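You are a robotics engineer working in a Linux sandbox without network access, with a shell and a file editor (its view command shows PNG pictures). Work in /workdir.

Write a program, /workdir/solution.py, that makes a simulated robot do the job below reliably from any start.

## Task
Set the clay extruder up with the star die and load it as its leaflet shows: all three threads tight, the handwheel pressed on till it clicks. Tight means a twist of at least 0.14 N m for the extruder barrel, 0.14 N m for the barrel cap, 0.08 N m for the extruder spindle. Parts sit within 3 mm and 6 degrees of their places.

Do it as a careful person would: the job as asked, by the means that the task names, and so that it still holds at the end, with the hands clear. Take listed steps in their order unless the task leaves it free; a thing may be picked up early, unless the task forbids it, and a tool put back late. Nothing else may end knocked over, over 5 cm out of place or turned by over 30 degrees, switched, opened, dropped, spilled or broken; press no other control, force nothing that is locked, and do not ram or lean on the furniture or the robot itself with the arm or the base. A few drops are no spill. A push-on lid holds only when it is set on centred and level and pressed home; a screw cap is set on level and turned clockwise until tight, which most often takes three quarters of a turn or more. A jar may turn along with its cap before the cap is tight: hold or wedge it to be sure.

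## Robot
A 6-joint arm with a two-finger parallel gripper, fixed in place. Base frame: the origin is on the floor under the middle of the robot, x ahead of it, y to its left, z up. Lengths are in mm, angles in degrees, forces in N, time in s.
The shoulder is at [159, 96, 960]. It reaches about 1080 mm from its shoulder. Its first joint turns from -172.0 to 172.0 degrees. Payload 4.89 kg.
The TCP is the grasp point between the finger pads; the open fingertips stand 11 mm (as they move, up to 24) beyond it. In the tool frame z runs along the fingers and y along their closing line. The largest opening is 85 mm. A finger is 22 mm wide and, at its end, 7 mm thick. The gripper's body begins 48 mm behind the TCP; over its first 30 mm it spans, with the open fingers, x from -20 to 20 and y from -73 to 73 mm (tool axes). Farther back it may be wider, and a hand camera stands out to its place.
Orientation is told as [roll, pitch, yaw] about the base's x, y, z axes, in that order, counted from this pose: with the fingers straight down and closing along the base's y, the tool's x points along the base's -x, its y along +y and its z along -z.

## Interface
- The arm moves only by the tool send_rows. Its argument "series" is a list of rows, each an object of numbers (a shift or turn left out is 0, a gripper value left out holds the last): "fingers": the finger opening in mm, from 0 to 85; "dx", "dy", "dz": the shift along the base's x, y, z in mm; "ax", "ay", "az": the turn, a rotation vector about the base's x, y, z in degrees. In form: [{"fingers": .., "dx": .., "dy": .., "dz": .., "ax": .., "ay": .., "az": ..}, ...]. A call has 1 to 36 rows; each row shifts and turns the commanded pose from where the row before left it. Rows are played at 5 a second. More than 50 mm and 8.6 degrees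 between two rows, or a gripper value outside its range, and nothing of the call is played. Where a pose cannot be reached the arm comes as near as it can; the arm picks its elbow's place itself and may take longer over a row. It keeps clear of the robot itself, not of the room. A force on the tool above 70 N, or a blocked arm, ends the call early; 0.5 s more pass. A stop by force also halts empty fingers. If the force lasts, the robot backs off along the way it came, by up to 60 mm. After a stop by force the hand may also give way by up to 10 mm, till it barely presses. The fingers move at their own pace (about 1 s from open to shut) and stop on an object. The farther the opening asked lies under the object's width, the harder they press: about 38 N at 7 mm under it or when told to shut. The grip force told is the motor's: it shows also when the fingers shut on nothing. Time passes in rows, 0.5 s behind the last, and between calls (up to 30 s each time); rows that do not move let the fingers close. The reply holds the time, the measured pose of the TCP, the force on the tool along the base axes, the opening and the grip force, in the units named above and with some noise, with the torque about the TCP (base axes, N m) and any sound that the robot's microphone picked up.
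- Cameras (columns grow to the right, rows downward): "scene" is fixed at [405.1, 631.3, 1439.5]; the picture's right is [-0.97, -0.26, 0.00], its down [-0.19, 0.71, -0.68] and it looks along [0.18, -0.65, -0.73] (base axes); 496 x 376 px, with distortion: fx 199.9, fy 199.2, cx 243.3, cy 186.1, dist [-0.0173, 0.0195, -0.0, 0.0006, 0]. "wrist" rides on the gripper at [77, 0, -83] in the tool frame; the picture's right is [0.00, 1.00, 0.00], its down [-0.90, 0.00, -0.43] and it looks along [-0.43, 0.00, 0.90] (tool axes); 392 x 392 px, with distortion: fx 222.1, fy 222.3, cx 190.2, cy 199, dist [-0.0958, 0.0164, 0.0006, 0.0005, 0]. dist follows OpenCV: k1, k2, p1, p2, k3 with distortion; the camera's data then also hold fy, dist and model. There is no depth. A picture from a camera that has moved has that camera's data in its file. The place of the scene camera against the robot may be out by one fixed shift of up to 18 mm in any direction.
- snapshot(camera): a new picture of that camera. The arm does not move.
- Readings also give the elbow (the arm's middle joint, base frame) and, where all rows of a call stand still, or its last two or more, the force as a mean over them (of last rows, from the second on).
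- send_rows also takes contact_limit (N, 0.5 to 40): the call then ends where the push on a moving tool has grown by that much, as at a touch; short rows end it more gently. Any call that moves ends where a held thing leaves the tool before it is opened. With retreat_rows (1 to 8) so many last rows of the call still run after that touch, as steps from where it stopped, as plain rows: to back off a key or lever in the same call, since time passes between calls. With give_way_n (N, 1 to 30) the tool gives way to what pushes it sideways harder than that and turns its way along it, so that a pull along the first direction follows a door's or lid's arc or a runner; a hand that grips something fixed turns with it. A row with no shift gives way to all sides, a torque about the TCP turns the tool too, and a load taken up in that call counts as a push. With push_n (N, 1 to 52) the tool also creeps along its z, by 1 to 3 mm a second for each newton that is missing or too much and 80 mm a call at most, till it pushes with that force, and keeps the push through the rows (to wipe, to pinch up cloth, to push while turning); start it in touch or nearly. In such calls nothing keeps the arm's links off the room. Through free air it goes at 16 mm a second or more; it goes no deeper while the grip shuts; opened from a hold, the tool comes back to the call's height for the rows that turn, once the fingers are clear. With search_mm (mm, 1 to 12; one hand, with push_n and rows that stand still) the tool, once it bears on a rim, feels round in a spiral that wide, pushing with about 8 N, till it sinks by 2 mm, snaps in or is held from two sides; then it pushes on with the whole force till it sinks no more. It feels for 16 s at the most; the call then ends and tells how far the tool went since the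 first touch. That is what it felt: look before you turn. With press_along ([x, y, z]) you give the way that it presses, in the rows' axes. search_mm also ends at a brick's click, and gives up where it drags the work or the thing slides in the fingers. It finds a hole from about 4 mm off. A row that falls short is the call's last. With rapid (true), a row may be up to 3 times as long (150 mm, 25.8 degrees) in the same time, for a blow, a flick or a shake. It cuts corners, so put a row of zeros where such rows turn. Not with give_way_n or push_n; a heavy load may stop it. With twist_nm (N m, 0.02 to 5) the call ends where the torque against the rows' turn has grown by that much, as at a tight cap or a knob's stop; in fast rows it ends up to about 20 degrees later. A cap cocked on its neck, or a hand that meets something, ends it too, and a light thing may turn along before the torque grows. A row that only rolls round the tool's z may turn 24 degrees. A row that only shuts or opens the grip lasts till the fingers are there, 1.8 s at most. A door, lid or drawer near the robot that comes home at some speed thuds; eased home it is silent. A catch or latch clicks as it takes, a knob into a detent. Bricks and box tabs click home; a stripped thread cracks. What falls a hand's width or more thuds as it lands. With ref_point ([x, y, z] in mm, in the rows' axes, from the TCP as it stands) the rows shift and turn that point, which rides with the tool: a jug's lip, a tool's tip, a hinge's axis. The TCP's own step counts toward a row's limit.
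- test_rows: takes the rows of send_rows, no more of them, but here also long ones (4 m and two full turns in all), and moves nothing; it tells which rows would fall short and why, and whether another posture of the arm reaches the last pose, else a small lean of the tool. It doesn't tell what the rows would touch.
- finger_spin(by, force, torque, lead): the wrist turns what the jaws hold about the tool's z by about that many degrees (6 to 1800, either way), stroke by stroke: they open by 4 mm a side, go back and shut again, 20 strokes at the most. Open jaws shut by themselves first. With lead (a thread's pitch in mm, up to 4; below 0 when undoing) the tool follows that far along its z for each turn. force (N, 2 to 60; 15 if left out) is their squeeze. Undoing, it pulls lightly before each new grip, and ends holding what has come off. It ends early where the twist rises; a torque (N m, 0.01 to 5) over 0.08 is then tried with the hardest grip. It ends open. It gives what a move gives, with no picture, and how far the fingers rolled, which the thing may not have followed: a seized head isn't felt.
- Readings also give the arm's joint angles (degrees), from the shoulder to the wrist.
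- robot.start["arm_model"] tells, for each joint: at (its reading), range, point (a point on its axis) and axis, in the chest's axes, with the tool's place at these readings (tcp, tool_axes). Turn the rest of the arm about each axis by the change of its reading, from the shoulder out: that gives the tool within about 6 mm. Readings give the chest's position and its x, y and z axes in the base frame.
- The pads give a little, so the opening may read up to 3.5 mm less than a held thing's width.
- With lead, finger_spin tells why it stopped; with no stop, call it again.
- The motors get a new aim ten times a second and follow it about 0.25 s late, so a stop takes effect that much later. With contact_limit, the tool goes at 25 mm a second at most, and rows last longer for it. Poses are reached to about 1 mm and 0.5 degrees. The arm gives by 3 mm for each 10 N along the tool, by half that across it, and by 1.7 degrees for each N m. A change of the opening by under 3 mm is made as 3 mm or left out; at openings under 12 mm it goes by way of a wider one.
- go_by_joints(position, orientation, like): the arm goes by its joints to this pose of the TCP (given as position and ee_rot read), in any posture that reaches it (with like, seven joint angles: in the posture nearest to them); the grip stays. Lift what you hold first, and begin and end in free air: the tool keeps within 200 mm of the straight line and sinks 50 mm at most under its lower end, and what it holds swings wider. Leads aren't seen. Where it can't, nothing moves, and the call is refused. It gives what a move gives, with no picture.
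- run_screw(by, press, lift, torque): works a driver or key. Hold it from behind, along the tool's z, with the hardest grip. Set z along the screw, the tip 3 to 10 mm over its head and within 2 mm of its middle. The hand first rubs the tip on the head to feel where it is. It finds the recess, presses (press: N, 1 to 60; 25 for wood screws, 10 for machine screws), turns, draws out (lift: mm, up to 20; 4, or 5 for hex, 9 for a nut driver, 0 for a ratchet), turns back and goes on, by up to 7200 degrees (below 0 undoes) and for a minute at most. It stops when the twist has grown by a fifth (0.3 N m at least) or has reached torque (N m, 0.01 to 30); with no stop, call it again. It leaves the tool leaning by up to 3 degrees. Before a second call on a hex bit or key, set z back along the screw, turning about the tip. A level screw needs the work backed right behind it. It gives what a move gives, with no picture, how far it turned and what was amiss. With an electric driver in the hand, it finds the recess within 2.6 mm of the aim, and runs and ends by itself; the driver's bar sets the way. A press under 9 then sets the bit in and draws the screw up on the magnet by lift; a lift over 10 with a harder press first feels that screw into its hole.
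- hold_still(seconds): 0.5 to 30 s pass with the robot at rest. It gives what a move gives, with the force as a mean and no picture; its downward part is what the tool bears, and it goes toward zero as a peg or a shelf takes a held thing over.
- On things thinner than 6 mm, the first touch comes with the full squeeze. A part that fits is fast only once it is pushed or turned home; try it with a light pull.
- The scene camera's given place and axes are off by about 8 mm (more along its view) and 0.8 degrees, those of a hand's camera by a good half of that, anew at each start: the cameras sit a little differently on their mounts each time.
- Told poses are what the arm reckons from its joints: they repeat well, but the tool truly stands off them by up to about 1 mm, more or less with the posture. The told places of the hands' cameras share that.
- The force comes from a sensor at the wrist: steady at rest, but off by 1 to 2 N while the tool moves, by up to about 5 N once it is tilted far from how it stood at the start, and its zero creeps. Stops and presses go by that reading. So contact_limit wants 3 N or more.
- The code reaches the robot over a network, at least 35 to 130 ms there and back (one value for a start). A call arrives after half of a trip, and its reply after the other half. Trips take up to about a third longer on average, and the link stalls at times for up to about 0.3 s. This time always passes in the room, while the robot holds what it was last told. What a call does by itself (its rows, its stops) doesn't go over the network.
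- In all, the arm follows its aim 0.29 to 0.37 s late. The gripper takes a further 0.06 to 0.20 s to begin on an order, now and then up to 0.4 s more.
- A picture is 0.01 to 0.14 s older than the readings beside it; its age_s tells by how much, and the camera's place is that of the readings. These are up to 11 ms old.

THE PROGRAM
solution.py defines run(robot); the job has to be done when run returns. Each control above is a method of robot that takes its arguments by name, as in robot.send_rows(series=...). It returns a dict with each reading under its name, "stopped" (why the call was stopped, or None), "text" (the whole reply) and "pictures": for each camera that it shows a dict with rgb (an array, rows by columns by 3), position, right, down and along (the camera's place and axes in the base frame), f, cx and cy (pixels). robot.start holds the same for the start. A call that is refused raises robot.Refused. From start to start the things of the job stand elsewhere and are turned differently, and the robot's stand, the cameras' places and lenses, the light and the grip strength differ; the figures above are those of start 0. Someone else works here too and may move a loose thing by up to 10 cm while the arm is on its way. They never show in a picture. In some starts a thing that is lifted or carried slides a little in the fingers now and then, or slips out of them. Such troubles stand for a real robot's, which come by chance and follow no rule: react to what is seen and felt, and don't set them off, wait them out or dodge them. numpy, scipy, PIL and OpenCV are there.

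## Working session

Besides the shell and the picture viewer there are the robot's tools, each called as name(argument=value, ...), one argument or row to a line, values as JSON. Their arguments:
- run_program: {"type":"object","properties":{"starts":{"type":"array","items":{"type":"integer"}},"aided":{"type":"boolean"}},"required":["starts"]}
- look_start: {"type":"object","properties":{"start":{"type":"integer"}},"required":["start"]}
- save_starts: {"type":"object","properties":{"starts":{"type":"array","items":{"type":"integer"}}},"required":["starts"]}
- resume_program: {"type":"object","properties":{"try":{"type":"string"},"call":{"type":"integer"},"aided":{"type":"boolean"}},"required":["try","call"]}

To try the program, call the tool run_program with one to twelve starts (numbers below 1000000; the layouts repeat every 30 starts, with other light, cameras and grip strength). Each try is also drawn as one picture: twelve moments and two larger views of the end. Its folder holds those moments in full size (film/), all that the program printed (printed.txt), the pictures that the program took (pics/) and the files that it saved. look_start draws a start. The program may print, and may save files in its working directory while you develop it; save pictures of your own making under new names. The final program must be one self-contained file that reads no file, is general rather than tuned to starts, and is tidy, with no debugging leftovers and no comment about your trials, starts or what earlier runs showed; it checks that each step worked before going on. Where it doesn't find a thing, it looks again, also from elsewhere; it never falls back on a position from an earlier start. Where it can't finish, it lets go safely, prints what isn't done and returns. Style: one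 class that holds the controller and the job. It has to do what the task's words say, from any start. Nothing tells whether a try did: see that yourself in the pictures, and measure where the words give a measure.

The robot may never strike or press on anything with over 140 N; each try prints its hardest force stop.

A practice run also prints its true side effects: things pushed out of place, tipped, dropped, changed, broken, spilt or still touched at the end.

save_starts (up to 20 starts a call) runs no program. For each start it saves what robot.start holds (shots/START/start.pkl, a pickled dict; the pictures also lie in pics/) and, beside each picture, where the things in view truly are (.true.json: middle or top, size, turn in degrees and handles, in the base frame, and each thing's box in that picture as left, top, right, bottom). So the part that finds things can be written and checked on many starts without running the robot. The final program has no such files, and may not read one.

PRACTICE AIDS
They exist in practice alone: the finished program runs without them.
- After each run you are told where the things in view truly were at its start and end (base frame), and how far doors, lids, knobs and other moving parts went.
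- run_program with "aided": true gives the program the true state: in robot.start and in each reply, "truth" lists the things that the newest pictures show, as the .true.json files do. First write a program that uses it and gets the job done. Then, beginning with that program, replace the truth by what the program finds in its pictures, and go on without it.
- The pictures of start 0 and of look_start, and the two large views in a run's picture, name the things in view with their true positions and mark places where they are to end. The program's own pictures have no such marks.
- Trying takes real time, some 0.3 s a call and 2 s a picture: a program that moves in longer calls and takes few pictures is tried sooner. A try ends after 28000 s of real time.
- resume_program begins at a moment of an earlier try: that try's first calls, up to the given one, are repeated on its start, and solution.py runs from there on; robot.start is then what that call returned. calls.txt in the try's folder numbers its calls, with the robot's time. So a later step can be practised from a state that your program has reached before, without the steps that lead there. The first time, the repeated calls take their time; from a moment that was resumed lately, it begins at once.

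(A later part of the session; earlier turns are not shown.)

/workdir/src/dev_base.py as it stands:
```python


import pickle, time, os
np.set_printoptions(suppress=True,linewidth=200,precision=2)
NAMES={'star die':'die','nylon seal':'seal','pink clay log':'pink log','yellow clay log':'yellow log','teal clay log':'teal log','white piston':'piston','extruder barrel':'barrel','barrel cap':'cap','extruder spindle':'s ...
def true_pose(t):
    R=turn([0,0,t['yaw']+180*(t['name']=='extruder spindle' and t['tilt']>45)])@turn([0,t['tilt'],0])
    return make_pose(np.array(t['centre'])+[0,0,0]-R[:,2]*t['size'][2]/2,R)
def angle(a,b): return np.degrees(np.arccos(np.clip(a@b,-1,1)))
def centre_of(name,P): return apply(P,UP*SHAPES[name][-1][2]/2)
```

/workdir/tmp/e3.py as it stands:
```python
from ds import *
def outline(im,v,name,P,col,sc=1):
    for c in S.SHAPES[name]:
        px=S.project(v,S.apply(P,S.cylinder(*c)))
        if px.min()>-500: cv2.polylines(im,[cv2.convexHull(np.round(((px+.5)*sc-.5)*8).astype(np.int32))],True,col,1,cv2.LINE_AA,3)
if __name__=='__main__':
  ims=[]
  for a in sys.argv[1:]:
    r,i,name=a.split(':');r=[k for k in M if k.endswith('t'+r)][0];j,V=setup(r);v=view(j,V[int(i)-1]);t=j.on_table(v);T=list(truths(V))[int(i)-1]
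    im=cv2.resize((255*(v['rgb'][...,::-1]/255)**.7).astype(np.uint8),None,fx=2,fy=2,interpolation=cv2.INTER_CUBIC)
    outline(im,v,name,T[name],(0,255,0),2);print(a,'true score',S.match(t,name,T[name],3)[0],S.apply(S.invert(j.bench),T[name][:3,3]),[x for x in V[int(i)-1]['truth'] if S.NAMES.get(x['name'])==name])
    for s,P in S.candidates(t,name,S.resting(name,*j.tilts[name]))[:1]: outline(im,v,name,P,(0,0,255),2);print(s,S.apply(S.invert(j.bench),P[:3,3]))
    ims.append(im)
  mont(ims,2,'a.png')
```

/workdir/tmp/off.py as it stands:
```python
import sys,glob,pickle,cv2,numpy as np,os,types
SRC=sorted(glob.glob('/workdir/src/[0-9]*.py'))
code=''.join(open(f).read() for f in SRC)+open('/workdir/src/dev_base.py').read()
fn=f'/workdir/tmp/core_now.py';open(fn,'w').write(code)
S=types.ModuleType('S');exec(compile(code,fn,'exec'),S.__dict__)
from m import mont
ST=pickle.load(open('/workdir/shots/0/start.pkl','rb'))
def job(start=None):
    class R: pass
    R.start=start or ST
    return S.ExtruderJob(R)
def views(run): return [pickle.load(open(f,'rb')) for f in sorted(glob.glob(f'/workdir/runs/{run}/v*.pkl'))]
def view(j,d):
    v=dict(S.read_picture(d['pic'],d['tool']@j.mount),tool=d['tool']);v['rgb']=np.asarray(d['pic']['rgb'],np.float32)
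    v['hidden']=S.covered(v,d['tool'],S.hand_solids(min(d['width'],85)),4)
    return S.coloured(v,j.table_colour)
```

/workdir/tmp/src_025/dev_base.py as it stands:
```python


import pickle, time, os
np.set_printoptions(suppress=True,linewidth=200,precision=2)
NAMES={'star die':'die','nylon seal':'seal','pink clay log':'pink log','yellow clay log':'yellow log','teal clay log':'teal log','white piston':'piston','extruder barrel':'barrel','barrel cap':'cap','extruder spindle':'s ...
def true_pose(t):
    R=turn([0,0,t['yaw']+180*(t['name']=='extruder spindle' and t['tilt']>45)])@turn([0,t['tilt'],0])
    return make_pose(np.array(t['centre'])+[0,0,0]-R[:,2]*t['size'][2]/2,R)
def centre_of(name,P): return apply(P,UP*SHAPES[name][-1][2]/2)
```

```bash
cd /workdir; cat src/10_motion.py src/20_looking.py
```

```text
class ExtruderJob:
    """The controller and the job.  What goes wrong raises RuntimeError, and the step is tried again."""

    def __init__(self, robot):
        self.robot = robot
        self.state = robot.start
        self.aim = self.tool
        self.mount = invert(self.tool) @ camera_pose(robot.start['pictures']['wrist'])
        self.table_colour = TABLE_COLOUR
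        self.bench = self.leaflet = self.hole = None
        self.block = np.array(BLOCK, float)
        self.loose, self.scores, self.last_seen = {}, {}, {}
        self.upset = set()  # parts that may no longer rest as they were laid out
        self.held, self.empty_width = None, 0.0  # the load as (name, pose in the tool)
        self.placed = None  # a part that was let go at the assembly and is not checked yet
        self.fitted, self.stack_top, self.touch_error = [], SEAT_TOP, 0.0
        self.clicked = False
        self.retries, self.chance = 0, np.random.default_rng(0)

    # ---- The room as obstacles

    @property
    def furniture(self):
        return [*STAND, self.block, TRAY, TUBS, LIDS]

    def on_axis(self, height):
        return apply(self.bench, UP * height)

    def room_distance(self, points, without=None):
        """Distance of points from the furniture, the assembly and the loose things, the table aside."""
        x, y, z = np.moveaxis(apply(invert(self.bench), points), -1, 0)
        along, behind, _ = np.moveaxis(apply(invert(self.leaflet), points), -1, 0)
        lean = np.radians(LEAFLET_LEAN)
        leaflet = np.maximum.reduce([z * np.sin(lean) - behind * np.cos(lean), LEAFLET_LEFT - along, z - LEAFLET_TOP])
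        nearest = np.minimum.reduce([SIDE_WALL - x, BACK_WALL - y, leaflet - 3])
        if without != 'stack':
            nearest = np.minimum(nearest, np.maximum(shape_distance(STACK, self.bench, points), z - self.stack_top))
        low = z < 160
        x, y, z, points = x[low], y[low], z[low], points[low]
        near = [beyond(np.maximum(x0 - x, x - x1), np.maximum(y0 - y, y - y1), np.maximum(z0 - z, z - z1))
                for x0, x1, y0, y1, z0, z1 in self.furniture]
        near += [shape_distance(SHAPES[name], pose, points) - 3 * (name == 'handwheel')
                 for name, pose in self.loose.items() if name != without]
        nearest[low] = np.minimum(nearest[low], np.minimum.reduce(near))
        return nearest

    def clearance(self, poses, opening, load=None, without=None):
        """Room around hand, arm and load (name, pose in the tool) at each pose; negative where it can't be had."""
        poses = np.reshape(poses, (-1, 4, 4))
        _, reachable, links = solve_arm(poses)
        room = np.full(len(poses), -100.0)
        if not reachable.any():
            return room
        spheres = hand_spheres(opening)
        hand = apply(poses[reachable], spheres[:, :3])
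        pedestal = np.linalg.norm(hand[..., :2] - ARM_FOOT[:2], axis=-1) - 150
        above_table = 4 * (hand[..., 2] - spheres[:, 3] - TABLE_Z)
        gaps = [np.minimum(self.room_distance(hand, without), pedestal) - spheres[:, 3], above_table,
                np.minimum(self.room_distance(links[reachable], without), links[reachable, :, 2] - TABLE_Z) - 55]
        if load:
            gaps.append(self.room_distance(apply(poses[reachable] @ load[1], skin(load[0])), without))
        room[reachable] = np.hstack(gaps).min(1)
        return room

    def in_sight(self, eyes, points, without=None):
        """For each eye, the share of points that nothing in the room hides from it."""
        points = np.reshape(points, (1, -1, 1, 3))
        rays = points + unit(np.reshape(eyes, (-1, 1, 1, 3)) - points) * np.arange(4, 150, 7.0)[:, None]
        return (self.room_distance(rays, without).min(2) > 0).mean(1)

    # ---- Moving

    @property
    def tool(self):
        rotation = Rotation.from_euler('xyz', self.state['ee_rot'], degrees=True).as_matrix()
        return make_pose(self.state['position'], rotation @ HAND_DOWN)

    @property
    def width(self):
        return float(np.clip(self.state['width'], 0, 85))

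    def send(self, rows, **options):
        """Play rows; returns why they were stopped, or None."""
        self.state = self.robot.send_rows(series=rows, **options)
        stopped = self.state['stopped']
        self.clicked |= bool(re.search('heard:.*(snap|click)', self.state['text']))
        if stopped or 'push_n' in options:
            self.aim = self.tool
        if self.held and self.width < self.empty_width:
            name, place = self.held[0], centre(self.held[0], self.tool @ self.held[1])
            self.held, self.last_seen[name] = None, shifted(resting(name, 0), place * [1, 1, 0])
            self.upset.add(name)
            if np.linalg.norm((place - self.on_axis(0))[:2]) < 50:
                self.placed = name
            raise RuntimeError(f'the {name} slipped out of the fingers')
        return stopped

    def follow(self, poses, rest=2, **options):
        """Go through poses, a row each; returns why the move was stopped, or None."""
        poses = list(poses) + [poses[-1]] * rest
        for first in range(0, len(poses), 36):
            rows = []
            for pose in poses[first:first + 36]:
                step = np.r_[pose[:3, 3] - self.aim[:3, 3], turn_of(pose[:3, :3] @ self.aim[:3, :3].T)]
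                rows.append(dict(zip(('dx', 'dy', 'dz', 'ax', 'ay', 'az'), np.round(step, 4).tolist())))
                self.aim = pose
            stopped = self.send(rows, **options)
            if stopped:
                return stopped
        return None

    def move(self, goal, step=10.0, **options):
        return self.follow(line(self.aim, goal, step), **options)

    def lower(self, depth, step, force):
        """Go straight down, by that much or till the tool touches."""
        start = self.aim
        if self.move(shifted(start, -UP * depth), step, contact_limit=force):
            self.aim = shifted(start, UP * (self.tool - start)[2, 3])

    def settle(self, goal):
        """Go to a nearby pose in free air and take out what the arm misses it by."""
        self.move(goal)
        for _ in range(2):
            miss = (goal - self.tool)[:3, 3] * [1, 1, 0.5]
            if np.linalg.norm(miss) < 0.7 and np.linalg.norm(turn_of((invert(goal) @ self.tool)[:3, :3])) < 0.7:
                break
            self.aim = shifted(self.tool, 0.3 * unit(miss + 1e-9))
            self.move(goal)

    def set_fingers(self, opening):
        self.send([{'fingers': float(np.clip(opening, 0, 85))}])

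    @staticmethod
    def raised(pose, level):
        """The pose lifted to a level, drawn in towards the arm as far as its reach demands."""
        inward = unit((ARM_FOOT - pose[:3, 3]) * [1, 1, 0])
        for pull in range(0, 200, 10):
            high = shifted(pose, UP * max(level - pose[2, 3], 0) + inward * pull)
            if solve_arm(high[None])[1][0]:
                return high
        return pose

    def rise(self, level):
        """Go up till the fingertips are at a level, or a little over it."""
        goal = self.raised(self.aim, level + tip_reach(self.width) + 6)
        for _ in range(3):
            if self.tool[2, 3] < goal[2, 3] - 6:
                self.move(goal)
                self.aim = self.tool

    @staticmethod
    def swing(start, goal, step):
        """Poses between two others, evenly by the joints, easing in and out."""
        first, last = solve_arm(np.array([start, goal]))[0]
        rough = np.array([tool_pose(first + (last - first) * s) for s in np.linspace(0, 1, 9)])
        length = np.linalg.norm(np.diff(rough[:, :3, 3], axis=0), axis=1).max()
        angle = np.linalg.norm(turn_of(rough[1:, :3, :3] @ rough[:-1, :3, :3].transpose(0, 2, 1)), axis=1).max()
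        count = int(np.ceil(8 * 1.25 * max(length / step, angle / 8.0, 1e-3)))
        share = np.arange(1, count + 1) / count
        share = (share + share * share * (3 - 2 * share)) / 2
        return np.array([tool_pose(first + (last - first) * s) for s in share])

    def route(self, goal):
        """The lowest free way to a pose, or None: up, across (if need be, by the front of the stand) and down."""
        def room(poses):
            return self.clearance(poses, self.width, self.held).min()

        front = apply(self.bench, [-60, -120, 0])
        facing = heading_of(front - ARM_FOOT) - 12
        for level, detour in itertools.product(TABLE_Z + np.arange(50, 420, 25), (False, True)):
            stations = [self.raised(self.aim, level), self.raised(goal, level)]
            if detour:
                roll = solve_arm(np.array(stations))[0][:, 5].mean()
                stations.insert(1, make_pose([*front[:2], level], hand_rotation(facing - roll)))
            legs = list(zip(stations, stations[1:]))
            across = np.vstack([self.swing(a, b, 15.0) for a, b in legs])
            wanted = 14 if level < TABLE_Z + 150 else np.clip(room([stations[0], stations[-1]]) - 1, 5, 14)
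            if room(across) < wanted or self.held and apply(across @ self.held[1], skin(self.held[0]))[..., 2].min() < TABLE_Z + 20:
                continue
            ends = (self.aim, stations[0]), (goal, stations[-1])
            if all(room(line(end, station, 6.0)) > min(room(end), 3) - 1.5 for end, station in ends):
                return np.vstack([line(self.aim, stations[0], 20.0),
                                  *[self.swing(a, b, 30.0 if self.held else 42.0) for a, b in legs],
                                  line(stations[-1], goal, 20.0)])
        return None

    def effort(self, poses, room, ample=7.0):
        """What it costs to use poses: turning the wrist, and having less than ample room.  Retries vary it."""
        rolls, now = solve_arm(poses)[0][:, 5], solve_arm(self.aim[None])[0][0, 5]
        cost = 0.05 * np.abs(rolls - now) + 0.08 * np.abs(rolls) + 60 * (1 - np.minimum(room / ample, 1))
        cost += self.chance.uniform(0, 8 * min(self.retries, 3), len(poses))
        return np.where(room > 0.2 * ample, cost, np.inf)

    def travel(self, poses, costs=(0,), needed=True):
        """Go through free air to the cheapest of some poses that there is a way to; returns its index."""
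        for index in np.argsort(costs)[:min(np.isfinite(costs).sum(), 10)]:
            way = self.route(poses[index])
            if way is not None:
                stopped = self.follow(way)
                if stopped:
                    raise RuntimeError(stopped)
                error = invert(poses[index]) @ self.tool
                if np.linalg.norm(error[:3, 3]) > 2 or np.linalg.norm(turn_of(error[:3, :3])) > 1:
                    self.aim = self.tool
                    self.move(poses[index])
                return index
        if needed:
            raise RuntimeError('there is no free way for the arm')
        return None

    # ---- Looking

    def look(self, camera='wrist'):
        picture = self.robot.snapshot(camera=camera)['pictures'][camera]
        if camera == 'scene':
            return read_picture(picture, camera_pose(picture))
        view = dict(read_picture(picture, self.tool @ self.mount), tool=self.tool)
        view['hidden'] = covered(view, self.tool, hand_solids(self.width), 4)
        return coloured(view, self.table_colour)

    def look_at(self, target, distance, close=False, without=None, side=UP):
        """Take a picture of a point from a side, as nearly as the arm allows; a close one past the fingers."""
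        offset = apply(self.mount, unit(np.array([0, -0.47 if close else -0.15, 1])) * distance)
        rotations = [hand_rotation(yaw, tilt) for tilt in range(-20, 41, 10) for yaw in range(0, 360, 15)]
        poses = np.array([make_pose(target - rotation @ offset, rotation) for rotation in rotations])
        eyes = (poses @ self.mount)[:, :3, 3]
        costs = self.effort(poses, self.clearance(poses, self.width), 25)
        costs += 2 * np.degrees(np.arccos(np.minimum(unit(eyes - target) @ side, 1)))
        self.travel(poses, costs + 100 * (1 - self.in_sight(eyes, target + ring(20, 0, 6), without)))
        return self.look()

    def first_views(self):
        """The scene camera's picture, then the hand camera's all around."""
        yield self.look('scene')
        for pan in (0, 35, -35, 70, -70):
            facing = turn(UP * pan)
            self.follow(self.swing(self.aim, make_pose(ARM_FOOT + facing @ [400, 130, 120], facing @ HAND_DOWN), 40.0))
            yield self.look()
            yield self.look('scene')

    def find_bench(self):
        """Find the stand, and with it the bench; learn the table's colour."""
        for view in self.first_views():
            score, self.bench = guess_bench(view)
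            if score < 0.95:
                continue
            self.leaflet = self.bench @ make_pose([0, LEAFLET_FOOT - 80, 0])
            view = self.look_at(apply(self.bench, [20, 0, STAND_TOP]), 340)
            self.table_colour = np.median(view['tint'][~self.open_top(view, TABLE)['hidden']], 0)
            view = coloured(view, self.table_colour)
            for reach in (70, 12):
                score, self.bench = refine(view, 'bench', self.bench, reach, turning=True)
            if score > 0.5:
                self.leaflet = self.bench @ make_pose([0, LEAFLET_FOOT - 60, 0])
                return view
        raise RuntimeError('the stand is nowhere to be seen')

    def calibrate(self, overview):
        """Fix the seat's place, and how the camera sits on the hand, by looking at the seat from all sides."""
        seat, sightings = self.on_axis(SEAT_TOP), []
        facing = solve_arm(make_pose(seat, HAND_DOWN)[None])[0][0, 0]
        for roll, height, back in ((-150, 30, 77), (-90, 35, 0), (-60, 130, 77), (30, 30, 77), (90, 35, 0), (120, 130, 77)):
            rotation = hand_rotation(facing - roll)
            pose = make_pose(seat + UP * height - rotation[:, 0] * back, rotation)
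            if self.clearance(pose, self.width)[0] > 3:
                self.travel([pose])
                view = self.look()
                score, found = refine(view, 'seat', make_pose(seat), 45)
                if score > 0.45:
                    sightings.append((view, project(view, found[:3, 3])))
        if len(sightings) < 4:
            raise RuntimeError('the seat on the stand cannot be made out')

        def misfit(numbers):
            change = make_pose(numbers[:3], turn(numbers[3:6]))
            errors = [project(dict(view, pose=view['pose'] @ change), seat + np.r_[numbers[6:], 0]) - pixel
                      for view, pixel in sightings]
            return np.r_[np.ravel(errors), 0.03 * numbers[:3], 0.3 * numbers[3:6]]

        numbers = least_squares(misfit, np.zeros(8)).x
        self.mount = self.mount @ make_pose(numbers[:3], turn(numbers[3:6]))
        overview['pose'] = overview['tool'] @ self.mount
        self.bench = refine(overview, 'bench', self.bench, 12, turning=True)[1]
        self.bench[:2, 3] = seat[:2] + numbers[6:]

    def survey(self, overview):
        """Look the table over for the leaflet's edge and the loose things."""
        views = [overview] + [self.look_at(apply(self.bench, spot), 300) for spot in SURVEY]
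        leaflet = fit_leaflet(views, self.bench)
        self.leaflet = self.leaflet if leaflet is None else leaflet
        for view in views:
            self.notice(view)

    def open_top(self, view, support):
        """The view with all hidden but the open top of the table, the stand or the block."""
        x0, x1, y0, y1, _, level = support
        rows, columns = np.indices(view['hidden'].shape)
        spots = on_plane(view, np.c_[columns.ravel(), rows.ravel()], TABLE_Z + level).reshape(*rows.shape, 3)
        x, y, _ = np.moveaxis(apply(invert(self.bench), spots), -1, 0)
        outside = np.maximum.reduce([x0 - x, x - x1, y0 - y, y - y1]) > (15 if level else -2)
        outside |= apply(invert(self.leaflet), spots)[..., 1] > -3
        solids = [box(*each) for each in self.furniture if each[5] > level] + [cylinder(24, STAND_TOP, self.stack_top)]
        return hide(view, outside | covered(view, self.bench, solids, 1))

    def open_tops(self, view):
        return {support[5]: self.open_top(view, support) for support in (TABLE, self.block, STAND[0])}

    def sightings(self, tops, name):
        """Matches (score, pose) for a thing on the open tops of a picture."""
        fits, rests = [], [(RESTS[name][0], 0)]
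        if name in self.last_seen:
            pose = self.last_seen[name]
            level, tilt = level_of(name, pose), np.degrees(np.arccos(np.clip(pose[2, 2], -1, 1)))
            fits, rests = [refine(tops[level], name, pose, 8, lies(pose))], [(tilt, level)]
        for tilt, level in itertools.product(RESTS[name], tops) if name in self.upset else rests:
            fits += candidates(tops[level], name, resting(name, tilt, level))
        return [(score, pose) for score, pose in fits if score > FAINT and shown(tops[level_of(name, pose)], name, pose) > 0.5]

    def notice(self, view):
        """Bring the list of loose things up to date: what a picture shows vies with what it does not refute."""
        tops = self.open_tops(view)
        matches = [(score, name, pose) for name in SHAPES if name not in self.fitted
                   for score, pose in self.sightings(tops, name)]
        for name, pose in self.loose.items():
            top = tops[level_of(name, pose)]
            if shown(top, name, pose) < 0.85 or match(top, name, pose, 8)[0] > 0.25:
                matches.append((self.scores[name], name, pose))
        if self.hole is not None and 'spindle' not in self.fitted:
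            score, pose = refine(view, 'knob', make_pose(self.hole), 6)
            if score > CLEAR:
                matches.append((2, 'spindle', pose))
                self.upset.discard('spindle')
        self.loose = {}
        for score, name, pose in sorted(matches, key=lambda each: -merit(*each)):
            if name not in self.loose and not overlaps(name, pose, self.loose):
                self.remember(name, pose, score)

    def remember(self, name, pose, score=SURE):
        self.loose[name] = self.last_seen[name] = pose
        self.scores[name] = min(score, SURE)

    def examine(self, name, side):
        """Look at a part from close by; returns its pose, or None if it is not where it was thought to be."""
        points = apply(self.loose[name], skin(name))
        spot, large = points.mean(0), np.ptp(points[:, :2], axis=0).max() > 60
        view = self.look_at(np.r_[spot[:2], points[:, 2].max()], 170 if large else 120, True, name, side)
        self.loose.pop(name)
        self.notice(view)
        if name not in self.loose or np.linalg.norm(centre(name, self.loose[name]) - spot) > (60 if name in self.upset else 15):
            return None
        if name in self.upset:
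            self.look_around(name, view)
        pose = self.loose[name]
        return with_balls(view, pose) if name == 'handwheel' and not lies(pose) else pose

    def look_around(self, name, view):
        """Tell how a part rests by also looking at it from three sides: only the right pose fits every picture."""
        spot = centre(name, self.loose[name])
        views = [view] + [self.look_at(spot, 170, True, name, side) for side in unit(ring(0.7, 1, 3))]
        tops = [self.open_tops(each) for each in views]
        guesses = [self.loose[name]] + [guess for each in tops for _, guess in self.sightings(each, name)]
        guesses += [spun(guess, 180, middle(name, guess)) for guess in guesses if lies(guess)]
        score, pose = max((agreement([each[level_of(name, guess)] for each in tops], name, guess) for guess in guesses),
                          key=lambda each: each[0] + 0.2 * (name == 'cap' and each[1][2, 2] > 0.7))
        self.remember(name, pose, score)
        self.upset.discard(name)

    def locate(self, name):
        """Find a part and fix its pose.  A faint match counts only once the whole table was looked over."""
        spots = [(apply(self.bench, spot), 300) for spot in SURVEY]
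        spots += [(spot, 210) for spot in apply(self.bench, grid((-200, -60, 80, 220), (-110, 10, 130), 0))]
        if name in self.last_seen:
            spots.insert(0, (np.r_[centre(name, self.last_seen[name])[:2], TABLE_Z], 300))
        sides = itertools.cycle([UP, *unit(ring(0.35, 1, 3))])
        for count, (spot, distance) in enumerate(spots):
            for _ in range(3):
                if name in self.loose and (self.scores[name] > CLEAR and self.retries < 3 or count > len(SURVEY)):
                    pose = self.examine(name, next(sides))
                    if pose is not None:
                        return pose
            if count:
                self.upset.add(name)
            self.notice(self.look_at(spot, distance))
        raise RuntimeError(f'the {name} is nowhere to be seen')

    def find_hole(self):
        """Fix the place of the spindle block, which is loose, and of its hole."""
        for distance in (120, 160, 200):
            mouth = make_pose(apply(self.bench, [self.block[:2].mean(), self.block[2:4].mean(), BLOCK_TOP]))
            score, found = refine(self.look_at(mouth[:3, 3], distance, True), 'hole', mouth, 14)
            if score < 0.4:
                found = refine(self.look_at(mouth[:3, 3], 300), 'block', make_pose(mouth[:3, 3], self.bench[:3, :3]), 90)[1]
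            self.block[:4] += np.repeat((found - mouth)[:3, 3] @ self.bench[:3, :2], 2)
            if score >= 0.4:
                self.hole = found[:3, 3] - UP * HOLE_DEPTH
                return
        raise RuntimeError('the hole in the spindle block cannot be made out')
```

```bash
cd /workdir; cat src/30_handling.py src/40_job.py
```

```text
    # ---- Picking up and putting down

    def grasps(self, name, pose):
        """Ways to take a part as (cost, tool pose, way in, opening, grip); the cheapest leave it ready to fit."""
        standing = not lies(pose)
        yaws = heading_of(pose[:3, 0 if standing else 2]) + np.arange(0, 360, 180 if not standing else 60 if name == 'handwheel' else 10)
        variants = [(0, 17), (0, 6)] + [(bank, 10) for bank in (15, -15, 30, -30) if not standing]
        plans, aside = [], 0 if guise(name, pose) == 'tipped cap' else 6
        for tilt, grip in itertools.product((0, 15, -15, 30, -30, 45, -45, 52, -55), GRIPS[name]):
            width, height, floor = grip
            point, ready = apply(pose, UP * height), tilt == 0 and grip == GRIPS[name][0] and pose[2, 2] > 0.7
            lowest = pose[2, 3] + floor if ready else TABLE_Z + level_of(name, pose) + 2.5
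            poses = np.array([grasp_pose(point, hand_rotation(yaw, tilt, bank), width, lowest, depth, aside)
                              for yaw in yaws for bank, depth in variants[:1 if ready else None]])
            inside, spheres = invert(poses) @ pose, hand_spheres(width + 3)
            depth = tip_reach(width) - apply(inside, [UP * height])[:, 0, 2]
            fits = (shape_distance(SHAPES[name], pose, apply(poses, spheres[:, :3])) - spheres[:, 3]).min(1) > 0
            cost = np.maximum(np.abs(lean_of(inside)), abs(tilt)) + 50 * np.abs(poses[:, 2, 1])
            cost += 35 * (width != GRIPS[name][0][0])
            cost += 0 if ready else 100 + 0.6 * abs(height - 0.65 * SHAPES[name][-1][2]) + 3 * np.maximum(10 - depth, 0)
            for gap, ways in itertools.product((20, 10), ([UP] * len(poses), -poses[:, :3, 2])[:2 - ready]):
                room = np.min([self.clearance(shifted(poses, np.multiply(ways, back)), width + gap, None, name)
                               for back in (0, 15, 45)], 0)
                costs = cost + self.effort(poses, np.where(fits & (depth > (0 if standing else 2.5)), room, -1)) + 1.5 * (20 - gap)
                plans += [(*each, width + gap, grip) for each in zip(costs, poses, ways) if np.isfinite(each[0])]
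            if plans and ready:
                break
        return plans

    def pick(self, name, stuck):
        """Take a part up, or at least get it out of a corner; returns whether it is held as it has to be fitted."""
        pose = self.locate(name)
        if name == 'spindle' and lies(pose):
            self.find_hole()
        plans = [] if stuck else self.grasps(name, pose)
        index = self.travel([shifted(goal, way * 45) for _, goal, way, *_ in plans], [plan[0] for plan in plans], False)
        if index is None:
            self.nudge(name, pose)
            return False
        _, goal, way, opening, grip = plans[index]
        self.set_fingers(opening)
        self.confirm(name, pose, goal, opening)
        self.settle(shifted(goal, way * 22))
        self.loose.pop(name)
        if self.move(goal, 2.5, contact_limit=6):
            self.upset.add(name)
            raise RuntimeError(f'the fingers touched something on their way to the {name}')
        self.grip(name, pose, grip)
        self.lift(way, lies(pose))
        return grip == GRIPS[name][0] and abs(lean_of(self.held[1])) < 3

    def nudge(self, name, pose):
        """Draw a part that cannot be gripped towards more room, with the fingertips on top of it."""
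        points = apply(pose, skin(name))
        top = points[points[:, 2] > points[:, 2].max() - 1].mean(0)
        way = max(ring(28, 0, 16), key=lambda each: np.sum(
            [np.log(np.clip(self.room_distance(points + each * share + UP, name), 0.1, 60)) for share in (0.3, 1)]))
        leans = list(itertools.product((0, 180, 90, 270), (0, 15, -15, 30, -30), (0, 15, -15, 30, -30)))
        rotations = [hand_rotation(heading_of(way) + yaw, tilt, bank) for yaw, tilt, bank in leans]
        poses = np.array([make_pose(top - way / 4 * lies(pose) - each[:, 2] * tip_reach(0), each) for each in rotations])
        room = np.min([self.clearance(shifted(poses, shift), 0, None, name) for shift in (UP * 2, way, UP * 25)], 0)
        self.set_fingers(0)
        self.travel(shifted(poses, UP * 25), self.effort(poses, room) + np.abs(leans) % 180 @ [0.2, 1, 1])
        self.loose.pop(name)
        self.upset.add(name)
        self.lower(30, 1.2, 3)
        self.follow(line(self.aim, shifted(self.aim, way), 2.0), push_n=4, press_along=[0, 0, -1])
        self.rise(top[2] + 20)

    def confirm(self, name, pose, goal, opening):
        """A last look, since things may have been moved while the arm was on its way."""
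        self.remember(name, pose, FAINT)
        view = self.look()
        self.notice(view)
        ray = unit(centre(name, pose) - view['pose'][:3, 3])
        if name not in self.loose or np.linalg.norm(np.cross(ray, centre(name, self.loose[name]) - centre(name, pose))) > 5:
            raise RuntimeError(f'the {name} has been moved')
        if self.clearance(goal, opening, None, name)[0] < -1:
            raise RuntimeError(f'something is in the way of the {name}')

    def grip(self, name, pose, grip):
        """Close the fingers on a part, and work out how it lies between them."""
        width, height, _ = grip
        asked = max(width - (3 if 'log' in name else 10), 0)
        self.set_fingers(asked)
        if not max(asked + 1.5, width - 3) < self.width < width + (9 if name == 'handwheel' else 3):
            self.upset.add(name)
            self.set_fingers(width + 16)
            raise RuntimeError(f'the fingers did not close on the {name}')
        inside = invert(self.tool) @ pose
        rotation = turn([0, 180 + lean_of(inside), 0])
        self.held = name, make_pose(apply(inside, UP * height) * [1, 0, 1] - rotation[:, 2] * height, rotation)
        self.empty_width = (asked + self.width) / 2

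    def lift(self, way, sideways):
        """Lift the load clear; a lying one may have to come away from what it lies against."""
        ways = np.vstack([way, unit(ring(0.35, 1, 8))] if sideways else [way])
        room = np.sum([np.minimum(self.clearance(shifted(np.array([self.aim] * len(ways)), ways * up), self.width, self.held), 5)
                       for up in (8, 16, 30, 45)], 0)
        stopped = self.move(shifted(self.aim, ways[room.argmax()] * 45), 6.0, contact_limit=15)
        if stopped:
            raise RuntimeError(stopped)

    def holding(self, spots, tilt=0.0):
        """Tool poses, at all yaws, that have the load's origin at spots and its axis at a tilt."""
        rotations = [self.bench[:3, :3] @ hand_rotation(yaw, lean_of(self.held[1]) - tilt) for yaw in range(0, 360, 15)]
        return np.array([make_pose(spot - rotation @ self.held[1][:3, 3], rotation) for spot in spots for rotation in rotations])

    def hover(self, goals, lift, costs=0, without=None):
        """Carry the load to a place that high over the handiest of some tool poses; returns that, or None."""
        above, opening = shifted(goals, UP * (lift + 15)), self.width + 16
        room = np.minimum(self.clearance(above, opening, self.held), self.clearance(goals, opening, None, without))
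        index = self.travel(above, costs + self.effort(above, room), needed=False)
        if index is None:
            return None
        self.settle(shifted(goals[index], UP * lift))
        return goals[index]

    def release(self):
        """Open the fingers and draw the hand up, clear of the part; returns where the part was let go."""
        name, inside = self.held
        pose, self.held = self.tool @ inside, None
        self.set_fingers(self.width + 14)
        self.rise(apply(pose, skin(name))[:, 2].max() + 12)
        return pose

    def into_block(self):
        """Stand the held spindle in its block; returns whether it went in."""
        goal = self.hover(self.holding([self.hole + UP * 13]), BLOCK_TOP - 10)
        if goal is None:
            return False
        self.lower(BLOCK_TOP - 10, 1.0, 4)
        if self.tool[2, 3] > goal[2, 3] + 12:
            self.send([{}] * 3, push_n=8, search_mm=4, press_along=[0, 0, -1])
            self.lower(self.aim[2, 3] - goal[2, 3], 1.0, 5)
        if self.tool[2, 3] > goal[2, 3] + 12:
            self.rise(self.tool[2, 3] + 10)
            return False
        self.release()
        self.remember('spindle', make_pose(self.hole))
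        return True

    def onto_table(self, tilt, fall):
        """Let the held part go over a free spot, at a tilt and from a height at most; returns whether the arm could.

        A negative height asks for that much room under the hand, to swivel the part onto its foot first.
        """
        name, inside = self.held
        spots = apply(self.bench, grid(range(-220, 240, 20), range(-120, 170, 20), 0))
        costs = (0.1 * np.abs(np.linalg.norm((spots - ARM_FOOT)[:, :2], axis=1) - 620)
                 + 0.04 * np.linalg.norm(spots - self.aim[:3, 3], axis=1) - np.minimum(self.room_distance(spots + UP * 5), 80))
        best = np.argsort(costs)[:24:2]
        goals = self.holding(spots[best] + UP * (resting(name, tilt)[2, 3] - TABLE_Z), tilt)
        costs, axes = np.repeat(costs[best], len(goals) // len(best)), (goals @ inside)[:, :3, 2] * [1, 1, 0]
        spheres = hand_spheres(self.width)
        lift = TABLE_Z + 2.5 - (apply(goals[0], spheres[:, :3])[:, 2] - spheres[:, 3]).min()
        goals = shifted(goals, UP * max(lift, 0) - axes * SHAPES[name][-1][2] / 2)
        if fall < 0:
            costs += self.effort(goals, self.clearance(shifted(goals, -DRAG * axes), self.width + 16))
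        elif abs(tilt) > 45:
            room = self.clearance([slanted_grasps(name, pose) for pose in goals @ inside], self.width + 20)
            costs -= 8 * np.clip(room.reshape(-1, 2).max(1), 0, 9)
        if lift > fall or self.hover(goals, 10, costs) is None:
            return False
        self.lower(11 if lift > 0 else 16, 1.0, 4)
        if fall < 0:
            self.swivel()
        self.let_go()
        return True

    def swivel(self):
        """Ease the grip and drag the tilted load's edge over the table, which turns it between the pads."""
        self.set_fingers(self.width - 2)
        goal = shifted(self.aim, -DRAG * (self.tool @ self.held[1])[:3, 2] * [1, 1, 0])
        self.follow(line(self.aim, goal, 2.0), push_n=26, press_along=[0, 0, -1])

    def let_go(self):
        """Release the part over the table, and expect it there in whatever way it comes to rest."""
        name = self.held[0]
        self.remember(name, shifted(resting(name, 0), centre(name, self.release()) * [1, 1, 0]))
        self.upset.add(name)

    def put_down(self):
        """Set the held part down so that it stands, or tips onto its foot, if the grip allows; else on its side."""
        name, lean = self.held[0], lean_of(self.held[1])
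        if name == 'spindle' and self.into_block():
            return
        steepest = np.degrees(np.arctan(2 * SHAPES[name][0][0] / SHAPES[name][-1][2])) - 12
        tilts = [tilt for tilt in (0, 12, 25, 36, 45) if tilt < steepest]
        ways = [(tilt, fall) for fall in (3, 12, 28) for tilt in tilts]
        ways += [(tilt, 14) for tilt in RESTS[name] if 45 < tilt < 135] or [(tilt, -5) for tilt in range(58, 95, 6)]
        ways += [(tilt, 14) for tilt in RESTS[name] if tilt > 135]
        if not any(self.onto_table(np.copysign(tilt, lean), fall) for tilt, fall in ways):
            self.lower(self.aim[2, 3] - TABLE_Z, 3.0, 4)
            self.let_go()

    def fetch(self, name):
        """End up holding a part upright from above, putting it down to take it anew as often as that needs."""
        for count in range(6):
            if self.pick(name, stuck=self.retries == 5 and not count):
                return
            if self.held:
                self.put_down()
        raise RuntimeError(f'the {name} could not be taken from above')

    # ---- Fitting

    def foot_height(self):
        return (self.tool @ self.held[1])[2, 3] - TABLE_Z

    def twist_in(self):
        """Press the load down lightly and give it a sixth of a turn clockwise, which seats it or starts its thread."""
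        self.send([{'az': -7.5}] * 8 + [{}] * 2, push_n=8)

    def set_in(self, name):
        """Bring the held part down onto the assembly; the handwheel with two of its balls along the stand."""
        rim, home, _ = STEPS[name]
        goals = self.holding([self.on_axis(home)])[::4 if name == 'handwheel' else 1]
        if self.hover(goals, rim + 6 - home, 0.3 * np.abs(solve_arm(goals)[0][:, 5] + 40), 'stack') is None:
            raise RuntimeError(f'there is no free way for the {name}')
        self.lower(self.foot_height() - home + 1.5 * (name not in FILLING), 0.9, 4)

    def seat(self, name):
        """Work the held part into its place, feeling for the way in where it catches on the rim."""
        highest = STEPS[name][1] + (3 if name in FILLING else 1.3)
        if name not in FILLING:
            self.twist_in()
        if self.foot_height() > highest:
            self.send([{}] * 3, push_n=6 if name in FILLING else 10, search_mm=4)
            if name not in FILLING:
                self.twist_in()
        if self.foot_height() > highest + 0.3:
            raise RuntimeError(f'the {name} does not go in')

    def take_again(self, name, excess):
        """Grip a part that stands that much too high on the assembly, each time from another side."""
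        width, height, floor = grip = GRIPS[name][0]
        foot = STEPS[name][2] + excess - max(end for radius, _, end in SHAPES[name] if radius > 6)
        yaw = heading_of(self.over_axis(foot, -60 + 60 * (self.retries % 2))[:3, 0] @ -self.bench[:3, :3])
        rotation = self.bench[:3, :3] @ hand_rotation(60 * round(yaw / 60))
        goal = grasp_pose(self.on_axis(foot + height), rotation, width, TABLE_Z + foot + floor, 17)
        self.set_fingers(width + 24)
        self.settle(shifted(goal, UP * (self.aim - goal)[2, 3]))
        self.lower((self.aim - goal)[2, 3], 2.5, 6)
        self.grip(name, make_pose(self.on_axis(foot)), grip)

    def over_axis(self, height, roll=None):
        """The upright tool pose at a height over the seat, with the wrist at a roll or as it is."""
        joints = solve_arm(np.array([make_pose(self.on_axis(height), HAND_DOWN), self.aim]))[0]
        return make_pose(self.on_axis(height), hand_rotation(joints[0, 0] - (joints[1, 5] if roll is None else roll)))

    def feel(self, height):
        """Touch the assembly's top with the fingertips; returns how far it stands over a height."""
        goal = self.over_axis(height + self.touch_error + tip_reach(12))
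        self.travel([shifted(goal, UP * max(TABLE_Z + self.stack_top + 42 - goal[2, 3], 18))])
        self.set_fingers(12)
        self.lower((self.aim - goal)[2, 3] + 4, 1.0, 4)
        self.send([{}] * 4, push_n=6)
        return self.tool[2, 3] - goal[2, 3]

    def wrench(self, width, torque):
        """Grip hard and turn on in small steps; returns whether the twist was reached."""
        roll = np.clip(solve_arm(self.aim[None])[0][0, 5], -150, 40)
        self.settle(self.over_axis(self.tool[2, 3] - TABLE_Z, roll))
        zero = self.robot.hold_still(seconds=0.5)['torque'][2]
        self.set_fingers(width - 12)
        turned, twist = 0.0, 0.0
        while twist < torque and turned < (110 if twist > 0.2 * torque else 24):
            step = 1.0 if twist > 0.65 * torque else 3.0
            self.follow([spun(self.aim, -step, self.aim[:3, 3])])
            turned, twist = turned + step, self.state['torque'][2] - zero
        self.set_fingers(width + 14)
        return twist >= torque

    def tighten(self, name):
        """Run the part that is in the fingers down its thread and make it tight."""
        pitch, torque = THREADS[name]
        self.held = None
        for _ in range(6):
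            self.state = self.robot.finger_spin(by=1300, force=30, torque=round(torque * 2 / 3, 2), lead=pitch)
            self.aim = self.tool
            if self.state['fingers rolled'] < 1290 and self.wrench(GRIPS[name][0][0], torque):
                return True
        return False

    def press_home(self):
        """With the fingertips on the handwheel, press harder and harder till it clicks."""
        for force in (12, 22, 32, 42, 52):
            if not self.clicked:
                self.send([{}] * 8, push_n=force)
        self.rise(self.tool[2, 3])

    def in_barrel(self, name):
        """Whether a look down the barrel shows that part on top."""
        for distance in (115, 140):
            view = self.look_at(self.on_axis(self.stack_top + 2), distance, True)
            if sample(view['maps'][MARKS[name][0][0]], project(view, self.on_axis(FILLING[name]) + ring(4, 0))).mean() > 0.4:
                return True
        return False

    def inspect(self, name):
        """How far a part stands too high on the assembly, or None if it is not there."""
        excess = self.feel(STEPS[name][2])
        if name == 'handwheel' and abs(excess) < 3.5 and not self.clicked:
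            self.press_home()
            excess = self.feel(STEPS[name][2])
        self.rise(max(self.tool[2, 3] - 10, TABLE_Z + self.stack_top + 12))
        missing = excess < SLACK and not self.in_barrel(name) if name in FILLING else excess < -2.5
        return None if missing else excess

    @staticmethod
    def in_place(excess):
        return excess is not None and abs(excess) <= SLACK

    def outline_stack(self, name, excess=0.0):
        """Let the assembly's outline reach up to a part on it."""
        _, home, face = STEPS[name]
        self.stack_top = max(face + excess, 0 if name in FILLING else home + SHAPES[name][-1][2])

    def resume(self, name):
        """After a mishap at the assembly: how far the part stands too high on it, or None if it fell off."""
        self.outline_stack(name, 15)
        excess = self.inspect(name)
        if excess is None:
            self.placed, self.stack_top = None, SEAT_TOP
            self.upset.add(name)
            if self.fitted:
                below = self.fitted[-1]
                self.outline_stack(below)
                if below in ('die', 'seal') and not self.in_place(self.inspect(below)):
                    self.placed = self.fitted.pop()
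                    raise RuntimeError(f'the {below} has been knocked out of place')
        return excess

    def fit_next(self):
        """The next step of the leaflet, checked."""
        name, tight = list(STEPS)[len(self.fitted)], True
        excess = self.resume(name) if self.placed == name else None
        if excess is None:
            self.fetch(name)
            self.clicked = False
            self.set_in(name)
        elif name in THREADS or excess > (3.5 if name == 'handwheel' else SLACK):
            self.take_again(name, excess)
        if self.held:
            if excess is None or excess > SLACK:
                self.seat(name)
            self.placed = name
            if name in THREADS:
                tight = self.tighten(name)
            else:
                self.release()
            self.outline_stack(name)
            self.rise(TABLE_Z + self.stack_top + 12)
            excess = self.inspect(name)
        if not self.in_place(excess) or not tight or name == 'handwheel' and not self.clicked:
            raise RuntimeError(f'the {name} does not sit right')
        self.outline_stack(name)
        self.fitted.append(name)

    # ---- The job

    def recover(self):
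        """After a mishap: get clear, and put down what is still held unless its thread holds it back."""
        if self.held and self.move(shifted(self.aim, UP * 18), 1.5, contact_limit=20):
            self.placed = self.held[0]
            self.lower(18, 1.5, 20)
            self.release()
        self.rise(min(self.tool[2, 3] + 20, TABLE_Z + 270))
        if self.held:
            self.put_down()

    def prepare(self):
        overview = self.find_bench()
        self.calibrate(overview)
        self.touch_error += self.feel(SEAT_TOP + 1)
        self.rise(TABLE_Z + SEAT_TOP + 20)
        self.set_fingers(70)
        self.survey(overview)

    def attempt(self, step):
        """Try a step till it works; returns whether it did."""
        for self.retries in range(8):
            try:
                if self.retries:
                    self.recover()
                step()
                return True
            except (RuntimeError, self.robot.Refused) as trouble:
                print(f'Trouble: {trouble}.')
        return False

    def withdraw(self):
        """Let go of anything still held and take the hand clear."""
        self.recover()
        self.rise(TABLE_Z + 280)

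    def run(self):
        going = self.attempt(self.prepare)
        for _ in range(2 * len(STEPS)):
            going = going and len(self.fitted) < len(STEPS) and self.attempt(self.fit_next)
        self.attempt(self.withdraw)
        left = [name for name in STEPS if name not in self.fitted]
        print('Not done: fitting the ' + ', the '.join(left) + '.' if left else 'The extruder is set up and loaded.')


def run(robot):
    ExtruderJob(robot).run()
```

```bash
cd /workdir; cat tmp/r1.py; cat tmp/sub.py; cat src/dev_log.py; ls runs | tail -30; ls shots | head -50
```

```text
from off import *
from e3 import outline
def replay(run,i):
    d=pickle.load(open(glob.glob(f'/workdir/runs/{run}*/v{int(i):03d}.pkl')[0],'rb'));j=job()
    for k in ('bench','mount','held','leaflet','table_colour','stack_top','fitted','loose','hole','upset','scores','block','last_seen'):
        if k in d: setattr(j,k,d[k])
    if 'scores' not in d: j.scores=dict.fromkeys(S.SHAPES,S.SURE);j.upset={k for k,t in d['tilts'].items() if len(t)>1}
    v=view(j,d);return j,v,d
def big(v,sc=2): return cv2.resize((255*(v['rgb'][...,::-1]/255)**.7).astype(np.uint8),None,fx=sc,fy=sc,interpolation=cv2.INTER_CUBIC)
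if __name__=='__main__':
    import time
    ims=[];sc=float(sys.argv[1])
    for a in sys.argv[3:]:
        j,v,d=replay(*a.split(':'));T=j.open_tops(v);t=T[0];im=big(v,sc);t0=time.time();j.notice(v);F={k:P for k,P in j.loose.items() if S.shown(v,k,P)>.3}
        im[cv2.resize(t['hidden'].astype(np.uint8),im.shape[1::-1])>0]//=2
        for k,P in F.items():
            outline(im,v,k,P,(0,0,255),sc);p=S.project(v,P[:3,3])*sc;cv2.putText(im,f'{k} {S.match(T[S.level_of(k,P)],k,P,3)[0]:.2f}',(int(p[0])+10,int(p[1])-10),0,.45,(255,255,0),1)
        cv2.putText(im,a+' '+d['tag']+f' {time.time()-t0:.1f}s',(5,15),0,.5,(0,255,255),1);ims.append(im)
    mont(ims,int(sys.argv[2]),'a.png')
import os
os.chdir('/workdir')
def sub(p,a,b):
    s=open(p).read();assert s.count(a)==1,(p,s.count(a),a);open(p,'w').write(s.replace(a,b))
def between(p,a,b,new):
    s=open(p).read();i=s.index(a);k=s.index(b,i) if b else len(s);open(p,'w').write(s[:i]+new+s[k:])
H,V,Mo,L,Ha,J=['src/'+x for x in '00_head.py 01_vision.py 10_motion.py 20_looking.py 30_handling.py 40_job.py'.split()]

import traceback
RESUME=None
class Tap:
    def __init__(s,robot,job,n=0): s.__dict__.update(robot=robot,job=job,n=n,Refused=robot.Refused,start=robot.start)
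    def __getattr__(s,m):
        def f(**k):
            s.n+=1;j=s.job
            r=getattr(s.robot,m)(**k)
            if m!='snapshot' and 'position' in r:
                p=np.array(r['position']) if j.bench is None else apply(invert(j.bench),r['position'])
                o={a:b for a,b in k.items() if a!='series'}
                if 'series' in k: o['n']=len(k['series']); o.update({a:round(b,1) for a,b in k['series'][0].items() if a=='fingers'})
                extra=' '.join(l for l in r['text'].split('\n') if re.match('heard|stopped|fingers rolled|strokes|went|search|note',l))
                j.log(f"   #{s.n} t{r['time_s']:.0f} {m if m!='send_rows' else ''}{o} p{p.round(1)} F{r['force']} Tz{r['torque'][2]} w{r['width']} {extra}",0)
            if m=='snapshot': j.snap=r
            for t in r.get('truth') or []:
                if t['name'] in NAMES: j.truth[NAMES[t['name']]]=t
            return r
        return f
class Dev(ExtruderJob):
    def __init__(s,robot):
        s.bench=None;s.truth={};s.tag='';s.nv=0;s.f=open('log.txt','w');s.t0=time.time()
        if RESUME:
            super().__init__(robot) if 'wrist' in robot.start.get('pictures',{}) else s.__dict__.update(block=np.array(BLOCK,float),scores=dict.fromkeys(SHAPES,SURE),upset=set(),placed=None,retries=0,chance=np.random.default_rng(0))
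            s.scores=dict.fromkeys(SHAPES,SURE)
            s.__dict__.update(pickle.load(open(RESUME,'rb')));s.robot=Tap(robot,s,s.n0);s.state=robot.start
        else: super().__init__(Tap(robot,s))
    def log(s,t,show=1):
        s.f.write(t+'\n');s.f.flush()
        if show>1: print(t)
    def keep(s):
        s.n0=s.robot.n;pickle.dump({k:v for k,v in s.__dict__.items() if k not in('robot','f','state','snap','last')},open(f'state_{s.n0}.pkl','wb'))
    def err(s,name,P):
        t=s.truth.get(name)
        if t is None or name not in [NAMES.get(x['name']) for x in s.snap.get('truth') or []]: return ''
        return f"err{(centre_of(name,P)-t['centre']).round(1)} ang{angle(P[:3,2],true_pose(t)[:3,2]):.0f} dtilt{angle(P[:3,2],UP)-t['tilt']:.0f}"
    def look(s,camera='wrist'):
        v=s.last=super().look(camera);s.nv+=1
        pickle.dump(dict(pic=s.snap['pictures'][camera],camera=camera,tool=s.tool,width=s.state['width'],truth=s.snap.get('truth') or [],tag=s.tag,call=s.robot.n,
            **{k:getattr(s,k) for k in('bench','mount','held','leaflet','table_colour','stack_top','fitted','loose','upset','scores','block','hole','last_seen')}),open(f'v{s.nv:03d}.pkl','wb'))
        s.log(f'  view {s.nv} #{s.robot.n} {s.tag}');return v
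    def notice(s,view):
        super().notice(view);bad=[]
        for t in s.snap.get('truth') or []:
            k=NAMES.get(t['name'])
            if k and k not in s.fitted and 1 and not(s.held and s.held[0]==k):
                if k not in s.loose: bad.append('no '+k)
                elif np.linalg.norm(centre_of(k,s.loose[k])-t['centre'])>6: bad.append(k+' '+s.err(k,s.loose[k]))
        if bad: s.log('  notice: '+'; '.join(bad))
    def calibrate(s,ov):
        s.tag='calib';m=s.mount;super().calibrate(ov);d=invert(m)@s.mount;s.tag='survey'
        e=''
        for t in s.snap.get('truth') or []:
            if t['name']=='spindle block': e=f"block {apply(invert(s.bench),t['centre']).round(1)}"
        s.log(f' calib {d[:3,3]} {turn_of(d[:3,:3])} {e}')
    def survey(s,ov):
        super().survey(ov)
        s.tag='leaflet'
        try: s.look_at(apply(s.leaflet,[0,65,125]),290,side=unit(s.leaflet[:3,:3]@[0,-1,.9]))
        except RuntimeError: pass
        l=invert(s.bench)@s.leaflet;s.log(f' survey touch {s.touch_error:.2f} leaflet {l[1,3]:.0f} {turn_of(l[:3,:3])[2]:.0f} missing {SHAPES.keys()-s.loose.keys()}')
    def locate(s,name):
        s.tag='locate '+name;P=super().locate(name);s.log(f' located {name} at {apply(invert(s.bench),centre_of(name,P)).round()} {s.err(name,P)} tilt {np.degrees(np.arccos(P[2,2])):.0f} score {s.scores[name]:.2f}');s.tag='pick '+name;return P
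    def grip(s,name,pose,grip):
        super().grip(name,pose,grip);s.log(f' grip {name} {grip} lean {lean_of(s.held[1]):.0f} in {s.held[1][:3,3]} w {s.width}')
    def peek(s,tag):
        s.tag=tag+' '+s.held[0];s.look();s.log(f' {s.tag} {s.err(s.held[0],s.tool@s.held[1])}')
    def lift(s,*a,**k):
        super().lift(*a,**k);s.peek('lifted')
    def hover(s,*a,**k):
        g=super().hover(*a,**k)
        if g is not None: s.peek('hover')
        return g
    def seat(s,name):
        try: super().seat(name)
        finally:
            if s.held: s.log(f' set in {name} foot {s.foot_height():.1f}')
    def nudge(s,name,pose):
        s.log(f' nudge {name}',2);super().nudge(name,pose)
    def swivel(s):
        super().swivel();s.peek('swivelled')
    def in_barrel(s,name):
        s.tag='in_barrel '+name;r=super().in_barrel(name)
        s.log(f" in_barrel {name} {sample(s.last['maps'][MARKS[name][0][0]], project(s.last, s.on_axis(FILLING[name]) + ring(4, 0))).mean():.2f}");return r
    def feel(s,h):
        e=super().feel(h);s.log(f' feel {h} {e:.2f}');return e
    def wrench(s,*a):
        e=super().wrench(*a);s.log(f' wrench {e}');return e
    def attempt(s,step):
        def tried():
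            a=(list(STEPS)+[''])[len(s.fitted)]
            s.keep();s.log(f'== {step.__name__} {a} #{s.robot.n} t{s.state["time_s"]:.0f} real {time.time()-s.t0:.0f}')
            try: step()
            except (RuntimeError,s.robot.Refused) as e:
                s.log(f'!! #{s.robot.n} {a} {e}');raise
        return super().attempt(tried)
    def run(s):
        if not RESUME: return super().run()
        while len(s.fitted)<len(STEPS) and s.attempt(s.fit_next): pass
        s.attempt(s.withdraw);print('fitted',s.fitted)
def run(robot):
    j=Dev(robot)
    try: j.run()
    except Exception: j.log(traceback.format_exc(),2)
    print(f'real {time.time()-j.t0:.0f}s calls {j.robot.n}')
026_start5
026_start9
027_start0
027_start5
027_start9
028_start60
028_start61
028_start62
028_start63
028_start64
028_start66
028_start67
028_start70
028_start71
028_start76
029_start0
029_start5
029_start9
030_start65
030_start68
030_start69
030_start72
030_start73
030_start74
030_start75
030_start77
030_start78
030_start79
030_start80
030_start81
0
1
10
11
12
13
14
15
16
17
18
19
2
20
21
22
23
24
25
26
27
28
29
3
4
5
6
7
8
9
```

View /workdir/start0/pics/000_scene.png

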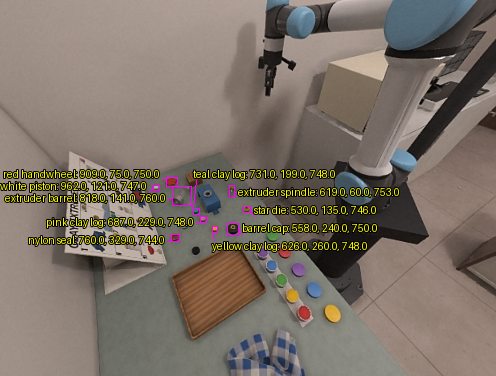

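```bash
cd /workdir/tmp; export OMP_NUM_THREADS=1; cat off.py | head -60; python r1.py 1.5 3 030_start80:46 030_start69:68 030_start80:2 030_start80:9 030_start80:10 030_start80:11 030_start80:12 030_start80:13 030_start80:8
```

```text
import sys,glob,pickle,cv2,numpy as np,os,types
SRC=sorted(glob.glob('/workdir/src/[0-9]*.py'))
code=''.join(open(f).read() for f in SRC)+open('/workdir/src/dev_base.py').read()
fn=f'/workdir/tmp/core_now.py';open(fn,'w').write(code)
S=types.ModuleType('S');exec(compile(code,fn,'exec'),S.__dict__)
from m import mont
ST=pickle.load(open('/workdir/shots/0/start.pkl','rb'))
def job(start=None):
    class R: pass
    R.start=start or ST
    return S.ExtruderJob(R)
def views(run): return [pickle.load(open(f,'rb')) for f in sorted(glob.glob(f'/workdir/runs/{run}/v*.pkl'))]
def view(j,d):
    v=dict(S.read_picture(d['pic'],d['tool']@j.mount),tool=d['tool']);v['rgb']=np.asarray(d['pic']['rgb'],np.float32)
    v['hidden']=S.covered(v,d['tool'],S.hand_solids(min(d['width'],85)),4)
    return S.coloured(v,j.table_colour)
```

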